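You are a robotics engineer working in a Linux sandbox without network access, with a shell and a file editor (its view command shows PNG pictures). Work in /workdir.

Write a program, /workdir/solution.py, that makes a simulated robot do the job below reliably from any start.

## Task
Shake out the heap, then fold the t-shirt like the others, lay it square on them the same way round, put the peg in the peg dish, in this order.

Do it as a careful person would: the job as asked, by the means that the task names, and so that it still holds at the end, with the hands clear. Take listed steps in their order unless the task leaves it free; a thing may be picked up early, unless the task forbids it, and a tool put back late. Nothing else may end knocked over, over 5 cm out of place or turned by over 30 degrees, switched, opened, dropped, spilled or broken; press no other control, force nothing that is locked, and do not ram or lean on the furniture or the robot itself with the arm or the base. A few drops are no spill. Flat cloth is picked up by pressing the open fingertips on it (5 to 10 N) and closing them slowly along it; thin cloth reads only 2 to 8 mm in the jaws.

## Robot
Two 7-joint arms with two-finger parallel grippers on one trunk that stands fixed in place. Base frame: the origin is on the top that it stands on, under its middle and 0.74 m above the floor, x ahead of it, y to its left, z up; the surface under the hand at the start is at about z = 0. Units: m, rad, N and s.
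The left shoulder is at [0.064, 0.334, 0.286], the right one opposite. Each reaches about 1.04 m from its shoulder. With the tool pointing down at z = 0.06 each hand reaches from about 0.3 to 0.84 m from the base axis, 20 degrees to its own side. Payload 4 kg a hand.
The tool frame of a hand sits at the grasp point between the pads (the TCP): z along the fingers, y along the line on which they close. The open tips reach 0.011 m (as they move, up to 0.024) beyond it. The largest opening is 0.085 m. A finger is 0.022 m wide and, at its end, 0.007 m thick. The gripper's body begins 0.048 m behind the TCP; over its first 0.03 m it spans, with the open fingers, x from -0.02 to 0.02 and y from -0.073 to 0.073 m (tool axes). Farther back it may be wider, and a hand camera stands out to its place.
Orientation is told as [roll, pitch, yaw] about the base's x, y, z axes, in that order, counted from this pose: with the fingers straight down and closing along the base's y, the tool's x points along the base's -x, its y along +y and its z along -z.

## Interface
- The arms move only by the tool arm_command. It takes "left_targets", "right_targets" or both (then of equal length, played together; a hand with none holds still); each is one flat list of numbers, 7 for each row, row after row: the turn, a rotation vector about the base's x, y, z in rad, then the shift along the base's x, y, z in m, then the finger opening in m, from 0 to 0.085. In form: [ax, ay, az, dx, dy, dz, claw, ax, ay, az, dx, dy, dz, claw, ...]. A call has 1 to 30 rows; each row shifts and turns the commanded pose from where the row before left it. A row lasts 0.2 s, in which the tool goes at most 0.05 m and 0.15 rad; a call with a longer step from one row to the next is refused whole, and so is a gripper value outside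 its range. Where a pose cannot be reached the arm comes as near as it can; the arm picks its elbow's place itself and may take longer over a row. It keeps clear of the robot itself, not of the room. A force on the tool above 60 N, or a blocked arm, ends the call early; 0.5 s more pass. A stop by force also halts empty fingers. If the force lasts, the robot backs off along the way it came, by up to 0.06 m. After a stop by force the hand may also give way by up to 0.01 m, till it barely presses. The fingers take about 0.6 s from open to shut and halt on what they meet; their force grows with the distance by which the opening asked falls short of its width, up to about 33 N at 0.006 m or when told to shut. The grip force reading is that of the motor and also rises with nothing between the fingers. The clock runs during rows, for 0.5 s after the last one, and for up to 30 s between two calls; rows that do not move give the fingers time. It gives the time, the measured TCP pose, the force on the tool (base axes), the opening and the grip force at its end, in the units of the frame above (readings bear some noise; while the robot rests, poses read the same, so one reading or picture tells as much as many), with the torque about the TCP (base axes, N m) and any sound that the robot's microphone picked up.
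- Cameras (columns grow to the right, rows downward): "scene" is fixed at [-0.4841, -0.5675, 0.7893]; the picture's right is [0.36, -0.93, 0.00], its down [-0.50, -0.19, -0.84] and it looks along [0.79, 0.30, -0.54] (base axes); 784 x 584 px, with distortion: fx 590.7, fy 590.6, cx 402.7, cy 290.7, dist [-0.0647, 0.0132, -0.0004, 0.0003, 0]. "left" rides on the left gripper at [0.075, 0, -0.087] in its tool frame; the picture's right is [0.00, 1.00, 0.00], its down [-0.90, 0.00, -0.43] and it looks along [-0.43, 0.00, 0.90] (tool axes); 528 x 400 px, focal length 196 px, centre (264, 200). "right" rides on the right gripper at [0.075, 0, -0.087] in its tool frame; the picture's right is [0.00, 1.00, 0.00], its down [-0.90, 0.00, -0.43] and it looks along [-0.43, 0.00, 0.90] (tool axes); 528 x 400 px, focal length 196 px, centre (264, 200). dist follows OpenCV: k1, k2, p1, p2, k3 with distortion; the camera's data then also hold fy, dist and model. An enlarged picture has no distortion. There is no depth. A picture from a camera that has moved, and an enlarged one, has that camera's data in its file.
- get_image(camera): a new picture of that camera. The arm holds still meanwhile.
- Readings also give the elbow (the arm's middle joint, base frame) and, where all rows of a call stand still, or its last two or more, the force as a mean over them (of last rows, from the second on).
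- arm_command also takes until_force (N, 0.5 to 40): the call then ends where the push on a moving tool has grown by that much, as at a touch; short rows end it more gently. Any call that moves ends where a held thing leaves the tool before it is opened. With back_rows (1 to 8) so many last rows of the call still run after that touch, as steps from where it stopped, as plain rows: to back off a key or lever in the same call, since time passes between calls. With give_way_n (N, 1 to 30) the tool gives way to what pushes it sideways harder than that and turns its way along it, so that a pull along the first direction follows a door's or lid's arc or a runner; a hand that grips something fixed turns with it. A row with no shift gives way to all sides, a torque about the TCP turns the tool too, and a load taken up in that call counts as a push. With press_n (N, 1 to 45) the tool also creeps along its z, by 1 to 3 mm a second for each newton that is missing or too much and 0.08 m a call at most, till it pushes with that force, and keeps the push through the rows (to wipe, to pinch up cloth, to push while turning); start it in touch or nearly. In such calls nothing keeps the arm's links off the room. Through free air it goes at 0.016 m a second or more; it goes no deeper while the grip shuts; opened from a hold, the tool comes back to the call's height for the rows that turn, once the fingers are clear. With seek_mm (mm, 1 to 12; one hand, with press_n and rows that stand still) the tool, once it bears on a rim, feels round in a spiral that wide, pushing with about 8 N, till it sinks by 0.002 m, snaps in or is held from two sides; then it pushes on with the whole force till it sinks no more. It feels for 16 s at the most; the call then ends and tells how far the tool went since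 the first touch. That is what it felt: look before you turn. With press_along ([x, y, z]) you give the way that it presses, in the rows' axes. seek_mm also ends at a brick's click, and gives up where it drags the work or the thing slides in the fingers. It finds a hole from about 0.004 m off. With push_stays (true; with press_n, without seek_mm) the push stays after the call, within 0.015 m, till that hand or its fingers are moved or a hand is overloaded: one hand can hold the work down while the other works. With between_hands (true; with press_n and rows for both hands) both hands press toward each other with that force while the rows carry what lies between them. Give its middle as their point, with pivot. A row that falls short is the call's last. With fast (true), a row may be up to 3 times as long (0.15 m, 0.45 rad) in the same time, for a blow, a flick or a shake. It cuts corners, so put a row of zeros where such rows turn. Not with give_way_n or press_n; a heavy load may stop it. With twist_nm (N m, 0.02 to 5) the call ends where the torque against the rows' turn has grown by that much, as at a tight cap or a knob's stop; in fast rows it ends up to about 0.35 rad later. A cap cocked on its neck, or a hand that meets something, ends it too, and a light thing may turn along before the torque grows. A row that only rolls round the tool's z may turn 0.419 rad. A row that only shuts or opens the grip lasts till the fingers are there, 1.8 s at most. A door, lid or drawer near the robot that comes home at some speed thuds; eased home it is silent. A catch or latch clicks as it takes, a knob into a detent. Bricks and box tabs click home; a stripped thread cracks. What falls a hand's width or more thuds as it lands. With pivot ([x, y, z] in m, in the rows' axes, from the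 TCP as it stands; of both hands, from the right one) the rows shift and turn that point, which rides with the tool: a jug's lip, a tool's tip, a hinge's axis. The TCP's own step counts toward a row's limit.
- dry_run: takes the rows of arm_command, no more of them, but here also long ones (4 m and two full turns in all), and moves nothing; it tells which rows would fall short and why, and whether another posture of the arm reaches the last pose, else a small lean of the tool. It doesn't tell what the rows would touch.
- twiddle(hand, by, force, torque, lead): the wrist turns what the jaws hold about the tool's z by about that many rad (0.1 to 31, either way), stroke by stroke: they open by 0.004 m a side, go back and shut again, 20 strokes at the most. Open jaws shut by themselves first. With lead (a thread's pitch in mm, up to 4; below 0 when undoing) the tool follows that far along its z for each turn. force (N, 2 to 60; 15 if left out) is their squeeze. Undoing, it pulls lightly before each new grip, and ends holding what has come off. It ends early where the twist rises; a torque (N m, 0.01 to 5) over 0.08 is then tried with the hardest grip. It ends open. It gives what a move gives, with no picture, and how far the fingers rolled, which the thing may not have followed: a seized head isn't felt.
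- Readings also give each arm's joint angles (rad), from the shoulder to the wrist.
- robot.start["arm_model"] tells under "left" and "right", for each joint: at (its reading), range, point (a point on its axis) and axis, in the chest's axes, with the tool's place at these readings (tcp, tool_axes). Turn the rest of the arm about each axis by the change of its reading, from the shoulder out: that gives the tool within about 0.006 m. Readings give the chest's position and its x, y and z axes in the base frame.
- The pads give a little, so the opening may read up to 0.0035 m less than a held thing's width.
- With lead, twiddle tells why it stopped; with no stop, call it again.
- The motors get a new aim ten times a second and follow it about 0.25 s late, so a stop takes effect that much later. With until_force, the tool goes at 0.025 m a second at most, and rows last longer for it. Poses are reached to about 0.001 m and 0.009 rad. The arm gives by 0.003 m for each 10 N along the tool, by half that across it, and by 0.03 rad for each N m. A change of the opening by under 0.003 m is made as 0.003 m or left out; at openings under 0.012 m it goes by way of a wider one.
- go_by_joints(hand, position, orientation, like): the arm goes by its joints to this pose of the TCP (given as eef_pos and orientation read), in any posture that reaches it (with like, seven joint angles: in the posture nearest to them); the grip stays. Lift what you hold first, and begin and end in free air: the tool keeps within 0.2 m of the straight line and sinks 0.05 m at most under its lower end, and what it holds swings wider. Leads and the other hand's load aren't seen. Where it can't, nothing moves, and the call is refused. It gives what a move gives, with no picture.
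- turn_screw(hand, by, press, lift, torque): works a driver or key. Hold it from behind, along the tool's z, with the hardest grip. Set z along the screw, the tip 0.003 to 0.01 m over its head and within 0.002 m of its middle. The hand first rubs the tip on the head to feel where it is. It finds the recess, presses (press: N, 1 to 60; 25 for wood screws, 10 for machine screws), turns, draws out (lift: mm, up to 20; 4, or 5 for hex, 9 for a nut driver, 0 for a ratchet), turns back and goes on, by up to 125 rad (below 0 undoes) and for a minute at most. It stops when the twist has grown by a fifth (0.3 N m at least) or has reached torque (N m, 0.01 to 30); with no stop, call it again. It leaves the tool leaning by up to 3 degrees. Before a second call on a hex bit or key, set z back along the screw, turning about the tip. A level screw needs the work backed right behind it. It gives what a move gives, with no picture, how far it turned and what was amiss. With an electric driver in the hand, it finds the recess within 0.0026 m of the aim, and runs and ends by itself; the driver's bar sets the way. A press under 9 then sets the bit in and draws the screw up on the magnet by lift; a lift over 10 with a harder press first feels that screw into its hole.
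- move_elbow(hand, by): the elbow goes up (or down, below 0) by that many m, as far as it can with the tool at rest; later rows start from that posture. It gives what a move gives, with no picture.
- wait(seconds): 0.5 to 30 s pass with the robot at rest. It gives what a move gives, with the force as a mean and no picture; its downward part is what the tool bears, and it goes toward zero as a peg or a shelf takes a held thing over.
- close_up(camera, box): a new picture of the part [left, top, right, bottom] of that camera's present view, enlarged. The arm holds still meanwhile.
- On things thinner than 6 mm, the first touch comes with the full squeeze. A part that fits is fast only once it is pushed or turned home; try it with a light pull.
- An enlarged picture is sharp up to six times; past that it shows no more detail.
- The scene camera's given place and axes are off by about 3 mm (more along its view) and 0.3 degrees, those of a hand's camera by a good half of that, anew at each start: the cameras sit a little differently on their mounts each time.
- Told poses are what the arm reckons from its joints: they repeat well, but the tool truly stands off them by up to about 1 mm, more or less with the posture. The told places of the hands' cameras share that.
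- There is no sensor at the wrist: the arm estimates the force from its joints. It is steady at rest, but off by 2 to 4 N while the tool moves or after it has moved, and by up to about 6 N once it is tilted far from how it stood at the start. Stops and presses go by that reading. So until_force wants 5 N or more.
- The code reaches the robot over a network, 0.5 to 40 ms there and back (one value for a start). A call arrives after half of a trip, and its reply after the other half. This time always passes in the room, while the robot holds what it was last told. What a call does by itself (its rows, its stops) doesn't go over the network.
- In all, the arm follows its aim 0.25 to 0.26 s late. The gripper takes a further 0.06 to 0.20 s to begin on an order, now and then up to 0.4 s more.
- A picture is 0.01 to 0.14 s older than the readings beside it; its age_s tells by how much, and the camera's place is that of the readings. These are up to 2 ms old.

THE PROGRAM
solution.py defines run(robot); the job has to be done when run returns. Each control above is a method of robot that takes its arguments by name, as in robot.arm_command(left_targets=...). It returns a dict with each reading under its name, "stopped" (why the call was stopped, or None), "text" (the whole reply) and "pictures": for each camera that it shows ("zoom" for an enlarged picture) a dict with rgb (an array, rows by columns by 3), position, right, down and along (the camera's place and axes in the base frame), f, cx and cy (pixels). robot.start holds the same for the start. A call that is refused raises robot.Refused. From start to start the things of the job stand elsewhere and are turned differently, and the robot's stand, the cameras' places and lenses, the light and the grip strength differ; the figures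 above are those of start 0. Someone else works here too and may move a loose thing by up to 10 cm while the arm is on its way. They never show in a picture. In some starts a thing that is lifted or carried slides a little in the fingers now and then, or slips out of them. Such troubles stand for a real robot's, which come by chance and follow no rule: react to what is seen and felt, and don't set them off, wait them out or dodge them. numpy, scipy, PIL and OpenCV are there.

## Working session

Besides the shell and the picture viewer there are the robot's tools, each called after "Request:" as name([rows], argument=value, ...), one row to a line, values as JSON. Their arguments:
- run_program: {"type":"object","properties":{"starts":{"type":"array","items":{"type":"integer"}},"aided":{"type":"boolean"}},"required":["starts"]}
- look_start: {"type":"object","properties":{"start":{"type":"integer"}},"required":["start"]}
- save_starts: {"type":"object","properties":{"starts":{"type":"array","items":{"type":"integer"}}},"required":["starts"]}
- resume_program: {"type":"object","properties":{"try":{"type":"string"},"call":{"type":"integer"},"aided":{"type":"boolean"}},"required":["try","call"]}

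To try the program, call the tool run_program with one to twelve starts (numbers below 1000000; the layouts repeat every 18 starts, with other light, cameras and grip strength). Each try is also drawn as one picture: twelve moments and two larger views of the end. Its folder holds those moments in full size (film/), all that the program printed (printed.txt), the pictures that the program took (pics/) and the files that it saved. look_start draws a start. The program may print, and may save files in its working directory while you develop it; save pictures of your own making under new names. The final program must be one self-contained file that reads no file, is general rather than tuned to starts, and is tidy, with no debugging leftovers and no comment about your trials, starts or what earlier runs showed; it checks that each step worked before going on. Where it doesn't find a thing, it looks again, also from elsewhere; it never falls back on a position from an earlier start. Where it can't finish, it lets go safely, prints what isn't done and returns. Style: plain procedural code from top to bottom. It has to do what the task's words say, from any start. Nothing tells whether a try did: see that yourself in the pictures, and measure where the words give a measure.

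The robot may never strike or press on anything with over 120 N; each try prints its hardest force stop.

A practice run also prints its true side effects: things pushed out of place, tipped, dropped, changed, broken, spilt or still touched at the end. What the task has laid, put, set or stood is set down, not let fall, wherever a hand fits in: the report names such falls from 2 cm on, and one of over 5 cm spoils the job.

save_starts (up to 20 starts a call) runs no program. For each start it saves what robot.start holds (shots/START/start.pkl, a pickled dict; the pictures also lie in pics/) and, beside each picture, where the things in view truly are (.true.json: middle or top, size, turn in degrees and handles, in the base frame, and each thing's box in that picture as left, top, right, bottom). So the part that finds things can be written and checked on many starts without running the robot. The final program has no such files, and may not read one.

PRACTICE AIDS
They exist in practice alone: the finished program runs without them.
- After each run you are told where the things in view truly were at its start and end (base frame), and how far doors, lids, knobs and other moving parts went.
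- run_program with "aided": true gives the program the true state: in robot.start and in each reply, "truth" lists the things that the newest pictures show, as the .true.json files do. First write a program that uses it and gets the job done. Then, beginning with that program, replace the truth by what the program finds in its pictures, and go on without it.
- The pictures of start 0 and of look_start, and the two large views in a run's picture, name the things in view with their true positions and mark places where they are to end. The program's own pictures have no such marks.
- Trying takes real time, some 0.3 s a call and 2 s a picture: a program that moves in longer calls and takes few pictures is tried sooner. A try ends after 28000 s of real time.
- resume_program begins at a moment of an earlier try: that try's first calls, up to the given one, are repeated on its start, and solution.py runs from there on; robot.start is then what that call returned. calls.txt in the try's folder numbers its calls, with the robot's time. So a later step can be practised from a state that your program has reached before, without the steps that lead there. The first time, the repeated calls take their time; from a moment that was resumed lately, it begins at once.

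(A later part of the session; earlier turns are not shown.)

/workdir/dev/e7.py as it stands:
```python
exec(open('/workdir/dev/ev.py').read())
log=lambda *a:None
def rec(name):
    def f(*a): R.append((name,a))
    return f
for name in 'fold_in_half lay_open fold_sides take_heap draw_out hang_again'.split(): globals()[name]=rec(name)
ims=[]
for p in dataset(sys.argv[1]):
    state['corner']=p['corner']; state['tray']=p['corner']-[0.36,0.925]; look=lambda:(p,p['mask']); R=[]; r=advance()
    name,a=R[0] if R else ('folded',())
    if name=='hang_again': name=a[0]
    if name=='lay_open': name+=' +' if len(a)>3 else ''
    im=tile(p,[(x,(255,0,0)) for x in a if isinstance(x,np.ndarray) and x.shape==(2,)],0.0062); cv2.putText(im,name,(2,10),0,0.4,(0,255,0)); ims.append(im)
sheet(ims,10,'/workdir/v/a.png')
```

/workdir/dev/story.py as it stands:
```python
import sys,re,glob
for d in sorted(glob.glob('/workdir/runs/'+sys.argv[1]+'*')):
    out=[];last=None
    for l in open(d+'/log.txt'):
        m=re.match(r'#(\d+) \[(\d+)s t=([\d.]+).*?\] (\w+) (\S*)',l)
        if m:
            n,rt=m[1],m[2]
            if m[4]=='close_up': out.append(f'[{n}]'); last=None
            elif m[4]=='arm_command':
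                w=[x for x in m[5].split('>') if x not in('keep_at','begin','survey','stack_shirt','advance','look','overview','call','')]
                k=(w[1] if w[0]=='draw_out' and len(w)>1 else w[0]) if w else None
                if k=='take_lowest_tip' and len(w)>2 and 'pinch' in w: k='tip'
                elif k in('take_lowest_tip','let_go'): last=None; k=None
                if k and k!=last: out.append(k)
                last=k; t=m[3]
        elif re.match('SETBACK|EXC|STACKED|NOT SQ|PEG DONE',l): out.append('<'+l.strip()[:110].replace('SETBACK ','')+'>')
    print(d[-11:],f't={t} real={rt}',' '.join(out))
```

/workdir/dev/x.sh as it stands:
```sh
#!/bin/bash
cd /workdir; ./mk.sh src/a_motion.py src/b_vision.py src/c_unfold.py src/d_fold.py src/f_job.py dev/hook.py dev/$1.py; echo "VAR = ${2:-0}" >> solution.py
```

View /workdir/v/a.png

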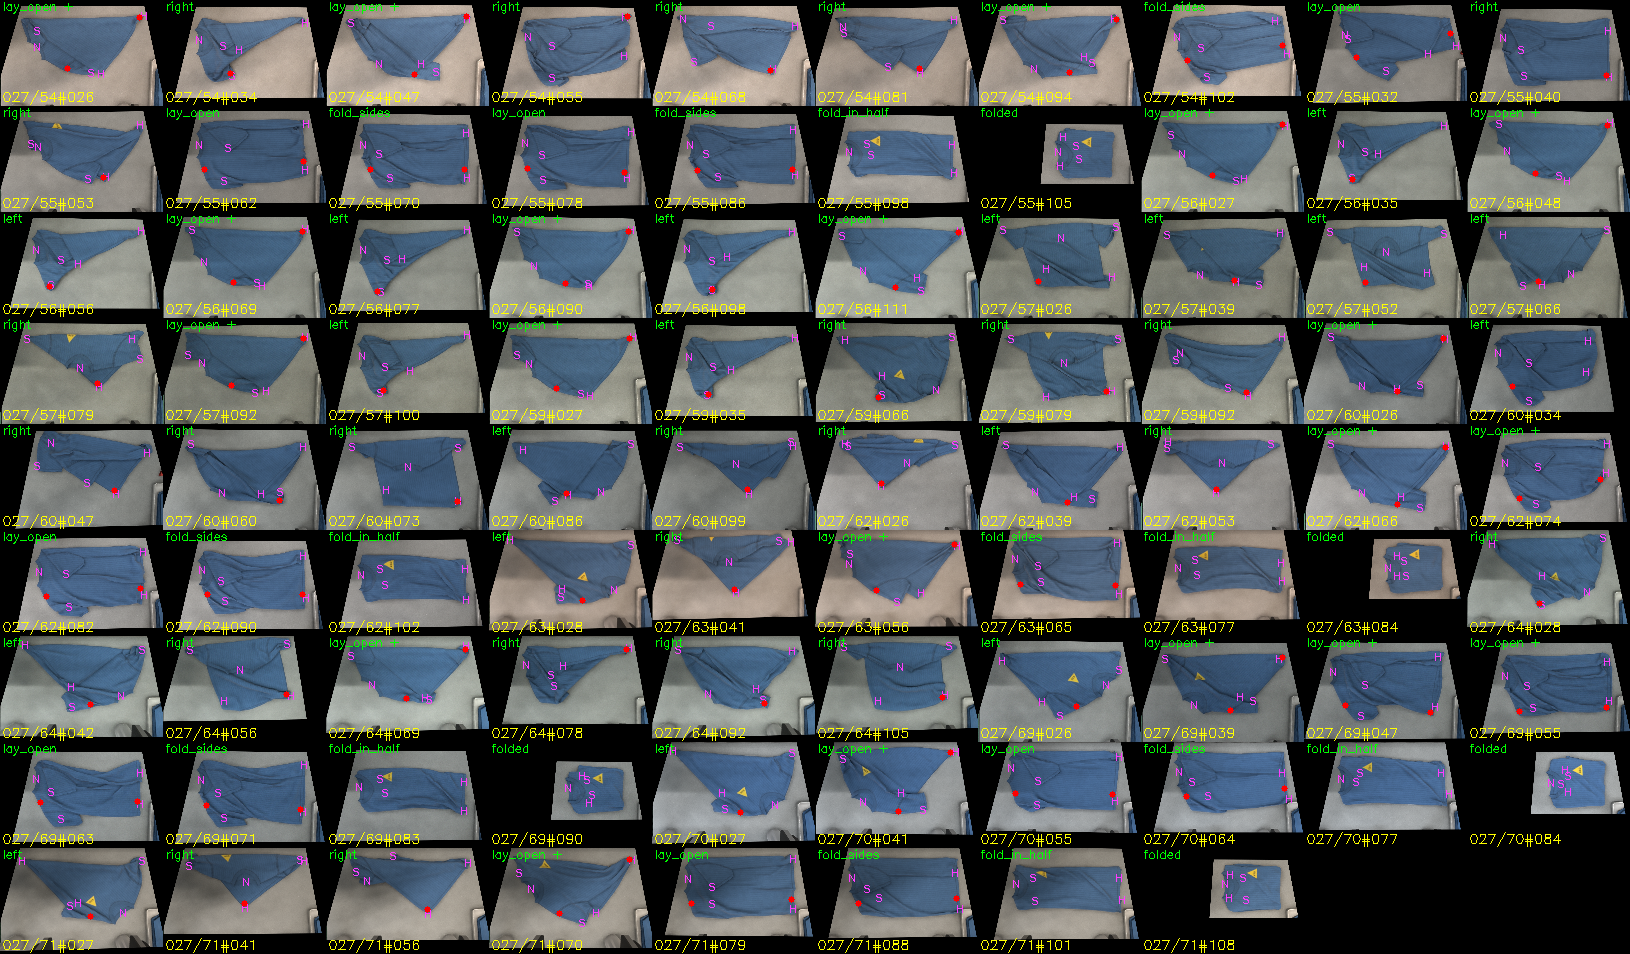

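```bash
cd /workdir; bash dev/x.sh main2; python -c "import ast;ast.parse(open('solution.py').read())"; rm -rf src_v6; cp -r src src_v6
```

```text
(no output)
```

Request:
run_program(starts=[72,73,74,77,78,79,81,82,85,86,88,89], aided=true)

```text
start 72: the program ran to its end; ended at 270 s after 100 calls; force stops 0; side effects: none; picture: runs/029_start72/film.png
truly, at the start (base frame, m): blue work t-shirt middle [0.169, -0.135, 0.041], its own corners (two of the hem, then the upper outer ends) [[0.074, -0.147, 0.009], [0.177, -0.113, 0.001], [0.082, -0.242, 0.008], [0.095, -0.071, 0.001]], the middle of its top edge [0.274, -0.169, 0.004], 12% lying open; peg middle [0.498, -0.551, 0.009], turned 122.0 degrees; peg dish top [0.485, -0.714, 0.004], turned -112.0 degrees; peg dish middle [0.485, -0.714, 0.015], turned -112.0 degrees; laundry tote middle [0.518, 0.355, 0.423], turned -95.0 degrees; folded work t-shirt middle [0.163, -0.662, 0.033], turned -92.0 degrees; folded work t-shirt middle [0.178, -0.662, 0.013], turned -93.0 degrees; shirt tray middle [0.169, -0.661, 0.013], turned -92.0 degrees
truly, at the end (base frame, m): blue work t-shirt middle [0.425, -0.085, 0.007], its own corners (two of the hem, then the upper outer ends) [[0.312, -0.455, 0.002], [0.512, -0.419, 0.006], [0.509, 0.104, 0.005], [0.238, 0.064, 0.003]], the middle of its top edge [0.421, 0.21, 0.002], 68% lying open; peg middle [0.498, -0.551, 0.009], turned 122.0 degrees; peg dish top [0.485, -0.714, 0.004], turned -112.0 degrees; laundry tote middle [0.518, 0.355, 0.423], turned -95.0 degrees

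start 73: the program ran to its end; ended at 293 s after 104 calls; force stops 1, the hardest at 60 N; side effects: none; picture: runs/029_start73/film.png
truly, at the start (base frame, m): blue work t-shirt middle [0.169, -0.035, 0.041], its own corners (two of the hem, then the upper outer ends) [[0.074, -0.047, 0.009], [0.177, -0.013, 0.001], [0.082, -0.142, 0.008], [0.095, 0.029, 0.001]], the middle of its top edge [0.274, -0.069, 0.004], 12% lying open; peg middle [0.437, -0.465, 0.009], turned -126.0 degrees; peg dish top [0.522, -0.579, 0.004], turned -96.0 degrees; peg dish middle [0.522, -0.579, 0.015], turned -96.0 degrees; folded work t-shirt middle [0.165, -0.577, 0.033], turned -91.0 degrees; folded work t-shirt middle [0.18, -0.575, 0.013], turned -92.0 degrees; shirt tray middle [0.171, -0.575, 0.013], turned -91.0 degrees
truly, at the end (base frame, m): blue work t-shirt middle [0.496, 0.049, 0.006], its own corners (two of the hem, then the upper outer ends) [[0.625, -0.38, 0.004], [0.278, -0.102, 0.003], [0.491, 0.383, 0.004], [0.247, -0.03, 0.001]], the middle of its top edge [0.446, 0.292, 0.002], 55% lying open; peg middle [0.437, -0.465, 0.009], turned -126.0 degrees; peg dish top [0.522, -0.579, 0.004], turned -96.0 degrees

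start 74: the program ran to its end; ended at 299 s after 101 calls; force stops 0; side effects: none; picture: runs/029_start74/film.png
truly, at the start (base frame, m): blue work t-shirt middle [0.169, -0.085, 0.041], its own corners (two of the hem, then the upper outer ends) [[0.074, -0.097, 0.009], [0.177, -0.063, 0.001], [0.082, -0.192, 0.008], [0.095, -0.021, 0.001]], the middle of its top edge [0.274, -0.119, 0.004], 12% lying open; peg middle [0.519, -0.539, 0.009], turned 91.0 degrees; peg dish top [0.479, -0.676, 0.004], turned -89.0 degrees; folded work t-shirt middle [0.174, -0.626, 0.033], turned -86.0 degrees; peg dish middle [0.479, -0.676, 0.015], turned -89.0 degrees; folded work t-shirt middle [0.187, -0.618, 0.013], turned -88.0 degrees; shirt tray middle [0.179, -0.623, 0.013], turned -87.0 degrees
truly, at the end (base frame, m): blue work t-shirt middle [0.415, -0.159, 0.013], its own corners (two of the hem, then the upper outer ends) [[0.483, -0.501, 0.002], [0.386, -0.311, 0.002], [0.507, 0.1, 0.005], [0.172, -0.204, 0.004]], the middle of its top edge [0.349, 0.122, 0.019], 44% lying open; peg middle [0.519, -0.539, 0.009], turned 91.0 degrees; peg dish top [0.479, -0.676, 0.004], turned -89.0 degrees; laundry tote middle [0.527, 0.397, 0.423], turned -90.0 degrees

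start 77: the program ran to its end; ended at 276 s after 93 calls; force stops 0; side effects: none; picture: runs/029_start77/film.png
truly, at the start (base frame, m): blue work t-shirt middle [0.169, -0.085, 0.041], its own corners (two of the hem, then the upper outer ends) [[0.074, -0.097, 0.009], [0.177, -0.063, 0.001], [0.082, -0.192, 0.008], [0.095, -0.021, 0.001]], the middle of its top edge [0.274, -0.119, 0.004], 12% lying open; peg middle [0.449, -0.557, 0.009], turned -61.0 degrees; peg dish top [0.498, -0.689, 0.004], turned -61.0 degrees; peg dish middle [0.498, -0.689, 0.015], turned -61.0 degrees; folded work t-shirt middle [0.175, -0.601, 0.033], turned -86.0 degrees; folded work t-shirt middle [0.188, -0.593, 0.013], turned -88.0 degrees; shirt tray middle [0.18, -0.598, 0.013], turned -87.0 degrees; laundry tote middle [0.521, 0.405, 0.423], turned -93.0 degrees
truly, at the end (base frame, m): blue work t-shirt middle [0.477, 0.006, 0.009], its own corners (two of the hem, then the upper outer ends) [[0.619, -0.4, 0.004], [0.298, -0.146, 0.002], [0.531, 0.305, 0.029], [0.214, -0.065, 0.009]], the middle of its top edge [0.426, 0.24, 0.002], 53% lying open; peg middle [0.449, -0.557, 0.009], turned -61.0 degrees; peg dish top [0.498, -0.689, 0.004], turned -61.0 degrees; laundry tote middle [0.521, 0.405, 0.423], turned -93.0 degrees

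start 78: the program ran to its end; ended at 297 s after 122 calls; force stops 0; side effects: none; picture: runs/029_start78/film.png
truly, at the start (base frame, m): blue work t-shirt middle [0.181, -0.065, 0.041], its own corners (two of the hem, then the upper outer ends) [[0.276, -0.053, 0.009], [0.173, -0.087, 0.001], [0.268, 0.042, 0.008], [0.256, -0.129, 0.001]], the middle of its top edge [0.076, -0.031, 0.004], 12% lying open; peg middle [0.458, -0.476, 0.009], turned 65.0 degrees; peg dish top [0.519, -0.608, 0.004], turned -118.0 degrees; folded work t-shirt middle [0.167, -0.575, 0.033], turned -92.0 degrees; peg dish middle [0.519, -0.608, 0.015], turned -118.0 degrees; folded work t-shirt middle [0.182, -0.576, 0.013], turned -94.0 degrees; shirt tray middle [0.173, -0.574, 0.013], turned -93.0 degrees
truly, at the end (base frame, m): blue work t-shirt middle [0.151, -0.583, 0.059], its own corners (two of the hem, then the upper outer ends) [[0.264, -0.495, 0.045], [0.279, -0.711, 0.059], [0.146, -0.636, 0.048], [0.167, -0.553, 0.068]], the middle of its top edge [0.328, -0.595, 0.045], 30% lying open; peg middle [0.522, -0.612, 0.013], turned -27.0 degrees; peg dish top [0.519, -0.608, 0.004], turned -118.0 degrees; peg dish middle [0.519, -0.608, 0.015], turned -118.0 degrees; folded work t-shirt middle [0.167, -0.575, 0.033], turned -92.0 degrees

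start 79: the program ran to its end; ended at 295 s after 101 calls; force stops 0; side effects: none; picture: runs/029_start79/film.png
truly, at the start (base frame, m): blue work t-shirt middle [0.169, -0.135, 0.041], its own corners (two of the hem, then the upper outer ends) [[0.074, -0.147, 0.009], [0.177, -0.113, 0.001], [0.082, -0.242, 0.008], [0.095, -0.071, 0.001]], the middle of its top edge [0.274, -0.169, 0.004], 12% lying open; peg middle [0.479, -0.597, 0.009], turned 57.0 degrees; peg dish top [0.473, -0.729, 0.004], turned -102.0 degrees; peg dish middle [0.473, -0.729, 0.015], turned -102.0 degrees; laundry tote middle [0.542, 0.351, 0.423], turned -86.0 degrees
truly, at the end (base frame, m): blue work t-shirt middle [0.498, -0.044, 0.006], its own corners (two of the hem, then the upper outer ends) [[0.614, -0.487, 0.006], [0.244, -0.25, 0.002], [0.418, 0.209, 0.001], [0.322, -0.043, 0.003]], the middle of its top edge [0.571, 0.244, 0.011], 56% lying open; peg middle [0.479, -0.597, 0.009], turned 57.0 degrees; peg dish top [0.473, -0.729, 0.004], turned -102.0 degrees

start 81: the program ran to its end; ended at 278 s after 98 calls; force stops 0; side effects: none; picture: runs/029_start81/film.png
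truly, at the start (base frame, m): blue work t-shirt middle [0.081, -0.165, 0.041], its own corners (two of the hem, then the upper outer ends) [[0.176, -0.153, 0.009], [0.073, -0.187, 0.001], [0.168, -0.058, 0.008], [0.156, -0.229, 0.001]], the middle of its top edge [-0.024, -0.131, 0.004], 12% lying open; peg middle [0.39, -0.601, 0.009], turned -71.0 degrees; peg dish top [0.388, -0.71, 0.004], turned -15.0 degrees; laundry tote middle [0.403, 0.364, 0.423], turned -90.0 degrees; peg dish middle [0.388, -0.71, 0.015], turned -15.0 degrees
truly, at the end (base frame, m): blue work t-shirt middle [0.425, -0.133, 0.008], its own corners (two of the hem, then the upper outer ends) [[0.246, -0.4, 0.002], [0.229, 0.055, 0.005], [0.587, 0.23, 0.001], [0.586, -0.445, 0.006]], the middle of its top edge [0.451, -0.121, 0.002], 58% lying open; peg middle [0.39, -0.601, 0.009], turned -71.0 degrees; peg dish top [0.388, -0.71, 0.004], turned -15.0 degrees; laundry tote middle [0.403, 0.364, 0.423], turned -90.0 degrees

start 82: the program ran to its end; ended at 325 s after 137 calls; force stops 0; side effects: none; picture: runs/029_start82/film.png
truly, at the start (base frame, m): blue work t-shirt middle [0.081, -0.165, 0.041], its own corners (two of the hem, then the upper outer ends) [[0.176, -0.153, 0.009], [0.073, -0.187, 0.001], [0.168, -0.058, 0.008], [0.156, -0.229, 0.001]], the middle of its top edge [-0.025, -0.131, 0.004], 12% lying open; peg middle [0.393, -0.562, 0.009], turned 100.0 degrees; peg dish top [0.378, -0.672, 0.004], turned 91.0 degrees; peg dish middle [0.378, -0.672, 0.015], turned 91.0 degrees
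truly, at the end (base frame, m): blue work t-shirt middle [0.476, -0.138, 0.008], its own corners (two of the hem, then the upper outer ends) [[0.243, 0.037, 0.002], [0.577, 0.27, 0.021], [0.311, -0.145, 0.006], [0.373, -0.418, 0.001]], the middle of its top edge [0.479, -0.424, 0.003], 53% lying open; peg middle [0.393, -0.562, 0.009], turned 100.0 degrees; peg dish top [0.378, -0.672, 0.004], turned 91.0 degrees; laundry tote middle [0.423, 0.354, 0.423], turned -94.0 degrees

start 85: the program ran to its end; ended at 300 s after 104 calls; force stops 0; side effects: none; picture: runs/029_start85/film.png
truly, at the start (base frame, m): blue work t-shirt middle [0.181, -0.115, 0.041], its own corners (two of the hem, then the upper outer ends) [[0.276, -0.103, 0.009], [0.173, -0.137, 0.001], [0.268, -0.008, 0.008], [0.256, -0.179, 0.001]], the middle of its top edge [0.075, -0.081, 0.004], 12% lying open; peg middle [0.498, -0.503, 0.009], turned -140.0 degrees; peg dish top [0.526, -0.667, 0.004], turned -92.0 degrees; folded work t-shirt middle [0.174, -0.602, 0.033], turned -87.0 degrees; folded work t-shirt middle [0.187, -0.596, 0.013], turned -89.0 degrees; shirt tray middle [0.179, -0.6, 0.013], turned -88.0 degrees; peg dish middle [0.526, -0.667, 0.015], turned -92.0 degrees
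truly, at the end (base frame, m): blue work t-shirt middle [0.492, -0.025, 0.008], its own corners (two of the hem, then the upper outer ends) [[0.439, -0.161, 0.002], [0.602, -0.362, 0.009], [0.213, -0.195, 0.011], [0.644, 0.343, 0.016]], the middle of its top edge [0.358, 0.146, 0.012], 61% lying open; peg middle [0.498, -0.503, 0.009], turned -140.0 degrees; peg dish top [0.526, -0.667, 0.004], turned -92.0 degrees; laundry tote middle [0.51, 0.405, 0.423], turned -90.0 degrees

start 86: the program ran to its end; ended at 285 s after 102 calls; force stops 0; side effects: none; picture: runs/029_start86/film.png
truly, at the start (base frame, m): blue work t-shirt middle [0.131, -0.165, 0.041], its own corners (two of the hem, then the upper outer ends) [[0.226, -0.153, 0.009], [0.123, -0.187, 0.001], [0.218, -0.058, 0.008], [0.206, -0.229, 0.001]], the middle of its top edge [0.026, -0.131, 0.004], 12% lying open; peg middle [0.371, -0.553, 0.009], turned 177.0 degrees; peg dish top [0.423, -0.708, 0.004], turned -90.0 degrees; peg dish middle [0.423, -0.708, 0.015], turned -90.0 degrees; laundry tote middle [0.473, 0.355, 0.423], turned -92.0 degrees; folded work t-shirt middle [0.117, -0.65, 0.033], turned -88.0 degrees
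truly, at the end (base frame, m): blue work t-shirt middle [0.442, -0.121, 0.009], its own corners (two of the hem, then the upper outer ends) [[0.38, -0.273, 0.002], [0.497, -0.396, 0.012], [0.532, 0.065, 0.005], [0.194, -0.002, 0.001]], the middle of its top edge [0.436, 0.177, 0.002], 56% lying open; peg middle [0.371, -0.553, 0.009], turned 177.0 degrees; peg dish top [0.423, -0.708, 0.004], turned -90.0 degrees; laundry tote middle [0.473, 0.355, 0.423], turned -92.0 degrees

start 88: the program ran to its end; ended at 273 s after 99 calls; force stops 1, the hardest at 60 N; side effects: none; picture: runs/029_start88/film.png
truly, at the start (base frame, m): blue work t-shirt middle [0.081, -0.165, 0.041], its own corners (two of the hem, then the upper outer ends) [[0.176, -0.153, 0.009], [0.073, -0.187, 0.001], [0.168, -0.058, 0.008], [0.156, -0.229, 0.001]], the middle of its top edge [-0.024, -0.131, 0.004], 12% lying open; peg middle [0.361, -0.555, 0.009], turned -79.0 degrees; peg dish top [0.409, -0.684, 0.004], turned -151.0 degrees; peg dish middle [0.409, -0.684, 0.015], turned -151.0 degrees; laundry tote middle [0.405, 0.356, 0.423], turned -91.0 degrees
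truly, at the end (base frame, m): blue work t-shirt middle [0.487, -0.021, 0.006], its own corners (two of the hem, then the upper outer ends) [[0.606, -0.435, 0.013], [0.316, -0.18, 0.016], [0.476, 0.3, 0.008], [0.226, -0.115, 0.003]], the middle of its top edge [0.416, 0.204, 0.002], 53% lying open; peg middle [0.361, -0.555, 0.009], turned -79.0 degrees; peg dish top [0.409, -0.684, 0.004], turned -151.0 degrees; laundry tote middle [0.416, 0.359, 0.423], turned -89.0 degrees

start 89: the program ran to its end; ended at 285 s after 121 calls; force stops 0; side effects: none; picture: runs/029_start89/film.png
truly, at the start (base frame, m): blue work t-shirt middle [0.081, -0.165, 0.041], its own corners (two of the hem, then the upper outer ends) [[0.176, -0.153, 0.009], [0.073, -0.187, 0.001], [0.168, -0.058, 0.008], [0.156, -0.229, 0.001]], the middle of its top edge [-0.024, -0.131, 0.004], 12% lying open; peg middle [0.381, -0.56, 0.009], turned -111.0 degrees; peg dish top [0.41, -0.71, 0.004], turned -15.0 degrees; peg dish middle [0.41, -0.71, 0.015], turned -15.0 degrees; laundry tote middle [0.416, 0.355, 0.423], turned -91.0 degrees; folded work t-shirt middle [0.071, -0.648, 0.033], turned -85.0 degrees
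truly, at the end (base frame, m): blue work t-shirt middle [0.444, -0.153, 0.033], its own corners (two of the hem, then the upper outer ends) [[0.397, -0.125, 0.004], [0.446, -0.245, 0.011], [0.472, -0.172, 0.018], [0.421, -0.159, 0.031]], the middle of its top edge [0.455, -0.174, 0.002], 15% lying open; peg middle [0.381, -0.56, 0.009], turned -111.0 degrees; peg dish top [0.41, -0.71, 0.004], turned -15.0 degrees; laundry tote middle [0.416, 0.355, 0.423], turned -91.0 degrees
```

```bash
cd /workdir; python dev/story.py 029; python dev/e7.py '029*'
```

```text
029_start72 t=270.2 real=6026 view_tray [6] take_heap tip tip lay_out [26] lay_open [34] hang_again [47] hang_again <stopped in row 9 (right hand): the held thing left the tool; the commanded pose is now the measured on> put_down [52] hang_again [65] hang_again [78] hang_again [92] lay_open [100] <NOT SQ TIME>
029_start73 t=293.4 real=6444 view_tray [6] take_heap tip tip lay_out [26] lay_open [34] hang_again [47] lay_open [55] hang_again [68] hang_again [82] lay_open <stopped in row 3 (left hand): the force on the tool passed its limit at 60 N (the readings are from af> put_down [91] hang_again [104] <NOT SQ TIME>
029_start74 t=299.1 real=6623 view_tray [6] take_heap tip tip lay_out [27] lay_open [35] hang_again [48] lay_open [56] lay_open [64] lay_open [72] lay_open [80] lay_open [88] hang_again <stopped in row 13 (left hand): the held thing left the tool; the commanded pose is now the measured on> put_down [101] <NOT SQ TIME>
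029_start77 t=276.0 real=6356 view_tray [6] take_heap tip tip lay_out [26] lay_open [34] hang_again [47] hang_again [61] hang_again [80] hang_again [93] <NOT SQ TIME>
029_start78 t=297.1 real=6732 view_tray [6] take_heap tip tip tip lay_out [32] hang_again [45] hang_again [58] lay_open [66] lay_open [74] fold_sides [86] fold_in_half [93] view_tray [98] lift_folded lay_on_pile square_on_pile [112] <STACKED> put_peg_away <PEG DONE>
029_start79 t=288.9 real=6665 view_tray [6] take_heap tip tip lay_out [26] lay_open [34] hang_again [47] hang_again [60] hang_again [74] hang_again [87] hang_again [101] <NOT SQ TIME>
029_start81 t=275.8 real=6240 view_tray [7] take_heap tip tip lay_out [27] hang_again [41] hang_again [54] lay_open <stopped in row 10 (left hand): the held thing left the tool; the commanded pose is now the measured on> put_down [64] hang_again [84] hang_again [98] <NOT SQ TIME>
029_start82 t=323.2 real=6886 view_tray [7] take_heap tip tip lay_out [27] hang_again [41] lay_open [50] lay_open [59] fold_sides [72] fold_in_half [79] view_tray [84] lift_folded lay_on_pile square_on_pile [98] square_on_pile <the right hand has no cloth> put_down take_off_pile <the shirt was not on the table> put_down [116] take_heap tip tip lay_out [137] <NOT SQ TIME>
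029_start85 t=299.8 real=6636 view_tray [6] take_heap tip tip lay_out [26] hang_again [40] lay_open [48] hang_again [61] hang_again [75] lay_open [83] lay_open [91] hang_again [104] <NOT SQ TIME>
029_start86 t=282.9 real=6118 view_tray [7] take_heap tip tip lay_out [28] hang_again [42] hang_again [56] lay_open [65] hang_again [79] hang_again [93] lay_open [102] <NOT SQ TIME>
029_start88 t=270.8 real=5969 view_tray [7] take_heap tip tip lay_out [27] hang_again [49] lay_open [58] hang_again [71] lay_open [80] hang_again [93] lay_open <stopped in row 10 (right hand): the force on the tool passed its limit at 60 N (the readings are from > put_down [99] <NOT SQ TIME>
029_start89 t=277.1 real=5908 view_tray [7] take_heap tip tip lay_out [28] hang_again [42] lay_open [52] lay_open [61] fold_sides [73] fold_in_half [80] view_tray [85] lift_folded lay_on_pile <a hand fell short> put_down <a hand fell short> <a hand fell short> <a hand fell short> <a hand fell short> <a hand fell short> <a hand fell short> <a hand fell short> <a hand fell short> <a hand fell short> take_off_pile <the shirt was not on the table> put_down [121] <NOT SQ TIME>
```

View /workdir/v/a.png

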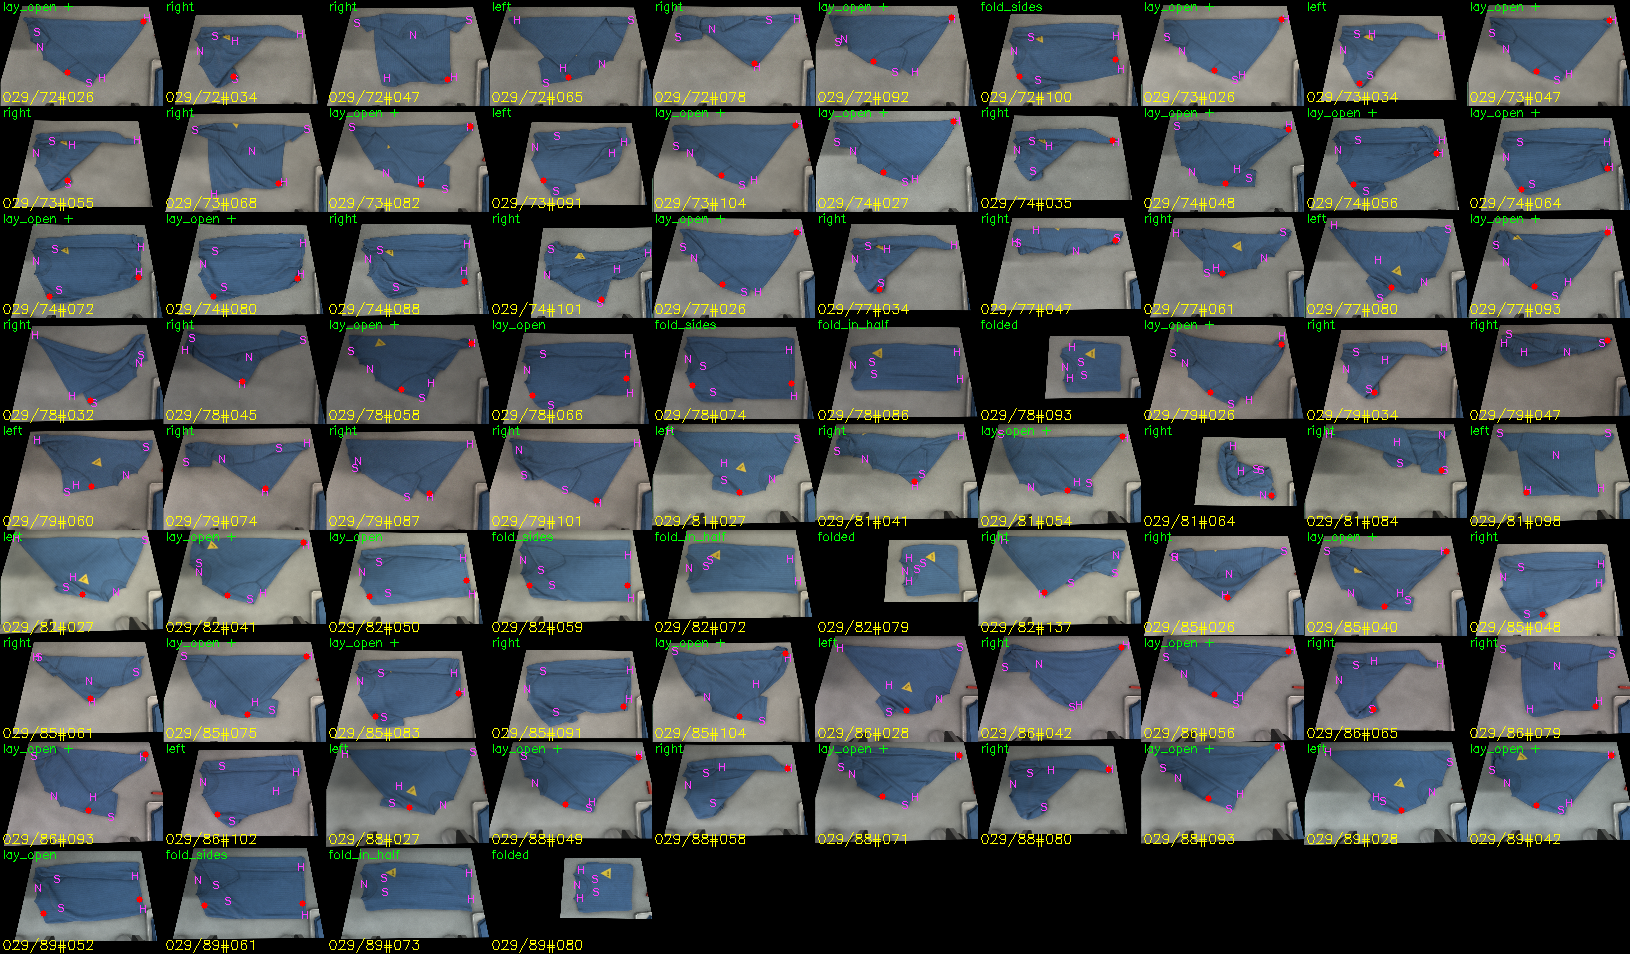

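```bash
cd /workdir; cat dev/big.py dev/ev.py; python dev/big.py 0.002 4 029 72#26 73#26 74#27 77#26 79#26 86#56 88#49 88#71 78#58 82#41 89#42 72#92 74#48 85#40 85#75 86#93
```

```text
exec(open('/workdir/dev/ev.py').read())
# big.py res cols run start#n ...
res,cols=float(sys.argv[1]),int(sys.argv[2]); ims=[]
for a in sys.argv[4:]:
    s,n=a.split('#'); f=glob.glob(f'/workdir/runs/{sys.argv[3]}_start{s}/p{int(n):03d}*')[0]
    p=load(f); state['corner']=p['corner']; state['tray']=p['corner']-[0.36,0.925]; m=shirt_mask(p); b=outline_of(m); c=find_collar(b) or find_half_collar(b)
    q=points_of(m); lo,hi=q.min(0)-0.02,q.max(0)+0.02
    im=top(p,0.005,(lo[0],hi[0]),(lo[1],hi[1]),res,grid=False); im=np.clip((im.astype(float)-np.median(top(p,0.005,*[(v-0.05,v+0.05) for v in q.mean(0)],0.002,False),axis=(0,1)))*2.2+[70,100,140],0,255).astype('u1')
    cv2.putText(im,a,(2,12),0,0.45,(255,0,0)); T=p.get('truth'); px=lambda x:(int((hi[1]-x[1])/res),int((hi[0]-x[0])/res))
    if T:
        for k,x in zip('HHSSN',list(T['own_corners'])+[T['neck']]): cv2.putText(im,k,(px(x)[0]-3,px(x)[1]+3),0,0.35,(255,60,255))
    ims.append(im)
    if c:
        cv2.line(im,px(c[0]),px(c[0]+0.06*c[1]),(0,255,0)); ax,L,fl=folded_shape(b,c)
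        if fl<0.08: print(a,f'L={L:.3f} flaw={fl:.3f} off={on_shirt(ax,c[0])[1]:.3f}',' '.join('%.0f/%.0f'%tuple(1000*edges_at(ax,b,a*L)) for a in (0.12,0.3,0.5,0.7,0.88)),'top',T and T['top_z'])
sheet(ims,cols,'/workdir/v/a.png')
import sys; sys.path.insert(0,'/workdir/dev'); from util import *
exec(''.join(open('/workdir/src/'+f).read() for f in ('a_motion.py','b_vision.py','c_unfold.py','d_fold.py','f_job.py')))
np.set_printoptions(precision=3,suppress=True,linewidth=200)
def dataset(pat='*'):
    out=[];last=None
    for f in sorted(glob.glob(f'/workdir/runs/{pat}/p*look_rightz.pkl')):
        p=load(f); T=p.get('truth'); state['corner']=p['corner']; state['tray']=p['corner']-[0.36,0.925]; state['setbacks']=0; m=shirt_mask(p)
        if m.sum()*CELL**2<0.06: continue
        if last is not None and (m^last).sum()<0.04*m.sum(): continue
        last=m; p['name']=f.split('/')[-2].replace('_start','/')+'#'+f.split('/p')[-1][:3]; p['mask']=m; out.append(p)
    return out
def tile(p,marks=(),res=0.0034,lines=()):
    w,e=p['corner']; x=(w-0.66,w); y=(e-1.02,e)
    im=top(p,0.005,x,y,res,grid=False)[:int(0.66/res),:int(1.016/res)].copy(); T=p.get('truth')
    q=lambda c:(int((y[1]-c[1])/res),int((x[1]-c[0])/res))
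    if T:
        for k,c in zip('HHSSN',list(T['own_corners'])+[T['neck']]): cv2.putText(im,k,(q(c)[0]-3,q(c)[1]+3),0,0.35,(255,60,255))
    for c,col in marks: cv2.circle(im,q(c),3,col,-1)
    for l,col in lines: cv2.polylines(im,[np.array([q(c) for c in l])],False,col)
    cv2.putText(im,p['name'],(2,im.shape[0]-5),0,0.45,(255,255,0)); return im
```

View /workdir/v/a.png

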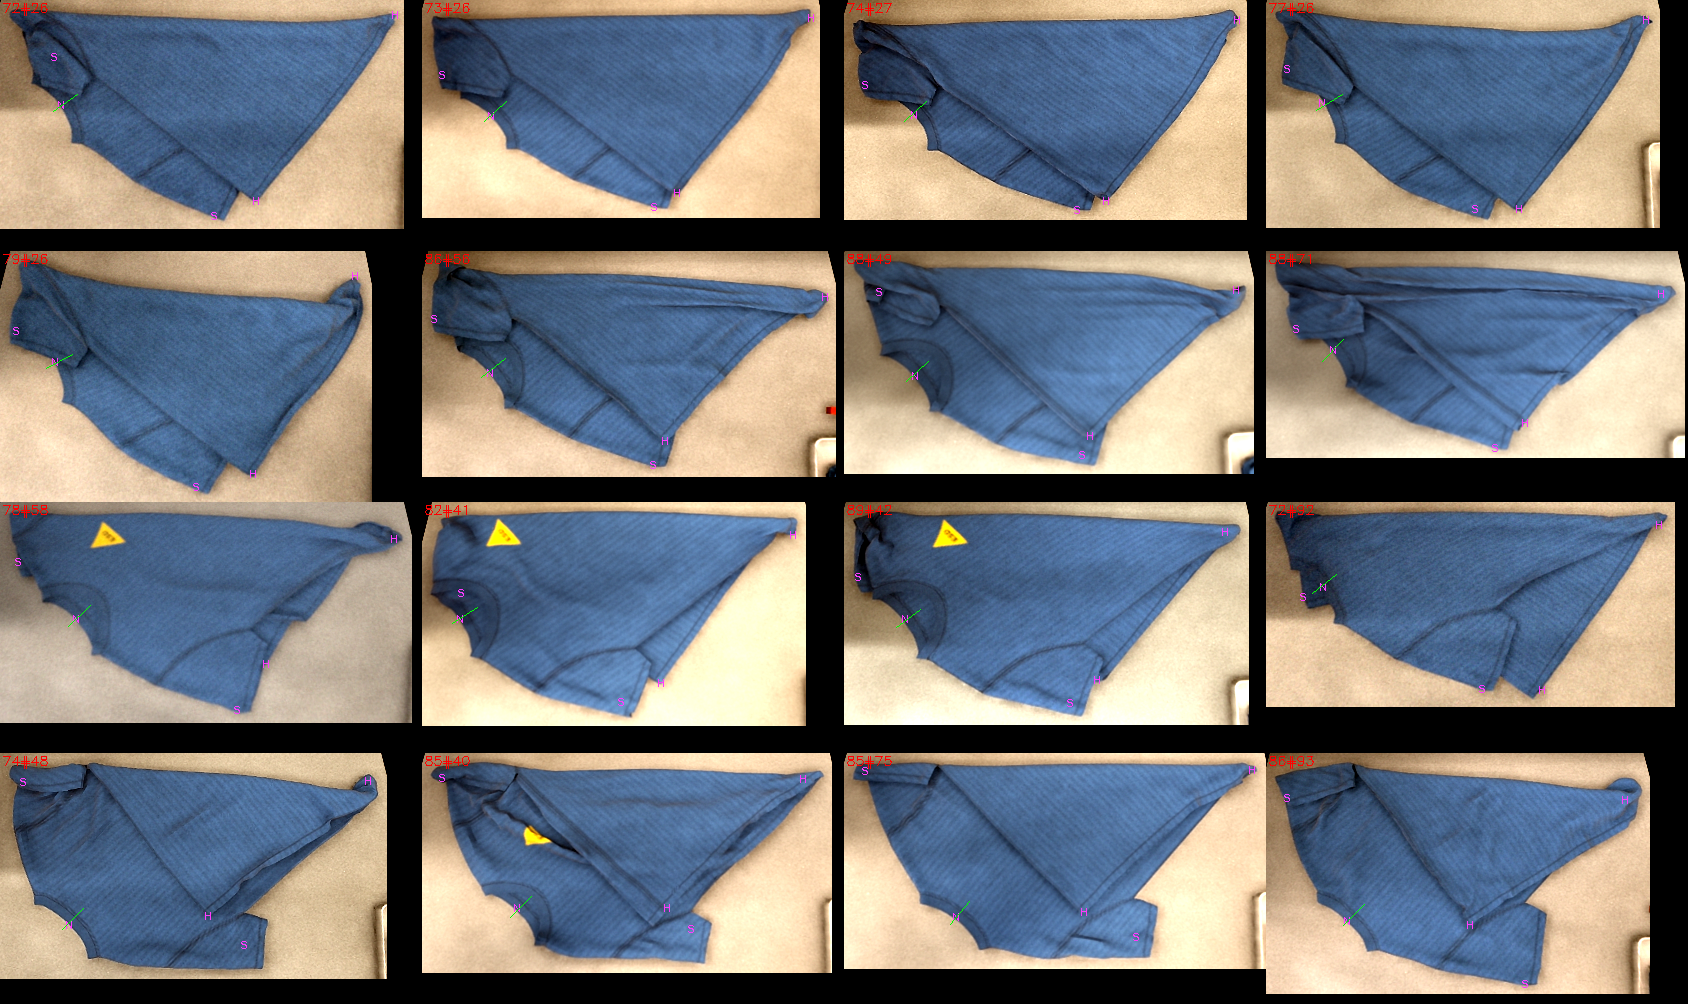

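```bash
cd /workdir; python dev/big.py 0.002 4 029 74#56 74#64 74#72 74#80 74#88 85#48 85#83 85#91 86#102 73#91 78#66 78#74 82#50 82#59 89#52 89#61 72#100 78#86 82#72 89#73; grep -h -E "^SEE (area|corner)" runs/029_start{74,85,86}/log.txt | sed 's/array//g' | cut -c1-150
```

```text
74#64 L=0.664 flaw=0.061 off=0.052 -190/202 -197/193 -181/183 -168/167 -146/147 top 0.036
74#72 L=0.664 flaw=0.069 off=0.069 -200/212 -205/201 -192/193 -187/180 -171/162 top 0.046
74#80 L=0.661 flaw=0.072 off=0.060 -191/200 -186/196 -192/186 -193/172 -173/153 top 0.036
78#66 L=0.660 flaw=0.073 off=0.044 -198/198 -204/194 -175/186 -158/172 -172/158 top 0.031
78#74 L=0.675 flaw=0.065 off=0.057 -196/205 -204/198 -183/188 -188/187 -190/191 top 0.027
82#50 L=0.671 flaw=0.038 off=0.025 -175/168 -176/175 -171/176 -165/168 -165/157 top 0.038
82#59 L=0.679 flaw=0.053 off=0.044 -175/188 -188/187 -192/186 -191/186 -184/193 top 0.026
89#52 L=0.661 flaw=0.042 off=0.029 -178/173 -177/180 -181/182 -178/175 -170/170 top 0.036
89#61 L=0.678 flaw=0.053 off=0.032 -181/189 -193/191 -192/190 -189/189 -190/193 top 0.032
72#100 L=0.655 flaw=0.072 off=0.059 -210/207 -211/202 -177/194 -177/180 -169/163 top 0.034
78#86 L=0.675 flaw=0.009 off=0.000 -145/135 -140/141 -140/146 -144/142 -144/140 top 0.028
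82#72 L=0.673 flaw=0.015 off=-0.015 -157/146 -148/149 -140/144 -139/142 -142/139 top 0.027
89#73 L=0.681 flaw=0.014 off=-0.004 -157/134 -142/145 -139/146 -139/139 -139/140 top 0.029
SEE area 0.043 collar None
SEE area 0.193 collar (([0.443, 0.268]), ([ 0.675, -0.738]))
SEE corner [ 0.632 -0.28 ] shoulder [0.363 0.13 ] hem None neck -0.007905126
SEE area 0.097 collar (([0.461, 0.261]), ([ 0.065, -0.998]))
SEE area 0.206 collar (([0.321, 0.178]), ([ 0.706, -0.708]))
SEE corner [ 0.636 -0.252] shoulder [0.264 0.037] hem None neck -0.015418291
SEE area 0.197 collar (([0.462, 0.293]), ([ 0.161, -0.987]))
SEE corner [ 0.649 -0.11 ] shoulder [0.32 0.22] hem None neck 0.012848258
SEE area 0.224 collar (([0.423, 0.263]), ([ 0.139, -0.99 ]))
SEE corner [ 0.65  -0.171] shoulder [0.285 0.189] hem None neck -0.014142752
SEE area 0.24 collar (([0.43 , 0.278]), ([ 0.122, -0.993]))
SEE corner [ 0.658 -0.173] shoulder [0.287 0.21 ] hem None neck 0.016103148
SEE area 0.228 collar (([0.421, 0.277]), ([ 0.162, -0.987]))
SEE corner [ 0.617 -0.21 ] shoulder [0.277 0.21 ] hem None neck 0.0002657175
SEE area 0.212 collar None
SEE area 0.046 collar None
SEE area 0.127 collar None
SEE area 0.2 collar (([0.328, 0.2  ]), ([ 0.709, -0.705]))
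SEE corner [ 0.643 -0.237] shoulder [0.264 0.061] hem None neck 0.05047798
SEE area 0.208 collar None
SEE area 0.116 collar None
SEE area 0.208 collar (([0.303, 0.181]), ([ 0.786, -0.618]))
SEE corner [ 0.622 -0.285] shoulder [0.258 0.032] hem None neck -0.012333393
SEE area 0.218 collar (([0.447, 0.291]), ([ 0.117, -0.993]))
SEE corner [ 0.638 -0.143] shoulder [0.304 0.221] hem None neck 0.08105314
SEE area 0.218 collar None
SEE area 0.047 collar None
SEE area 0.217 collar (([ 0.282, -0.349]), ([0.731, 0.683]))
SEE area 0.167 collar None
SEE area 0.183 collar (([0.431, 0.181]), ([ 0.695, -0.719]))
SEE corner [ 0.613 -0.359] shoulder [0.353 0.041] hem None neck 0.07167649
SEE area 0.135 collar (([0.413, 0.235]), ([ 0.002, -1.   ]))
SEE area 0.217 collar None
SEE area 0.202 collar (([0.339, 0.101]), ([ 0.717, -0.697]))
SEE corner [ 0.611 -0.229] shoulder [ 0.284 -0.045] hem None neck -0.009329319
```

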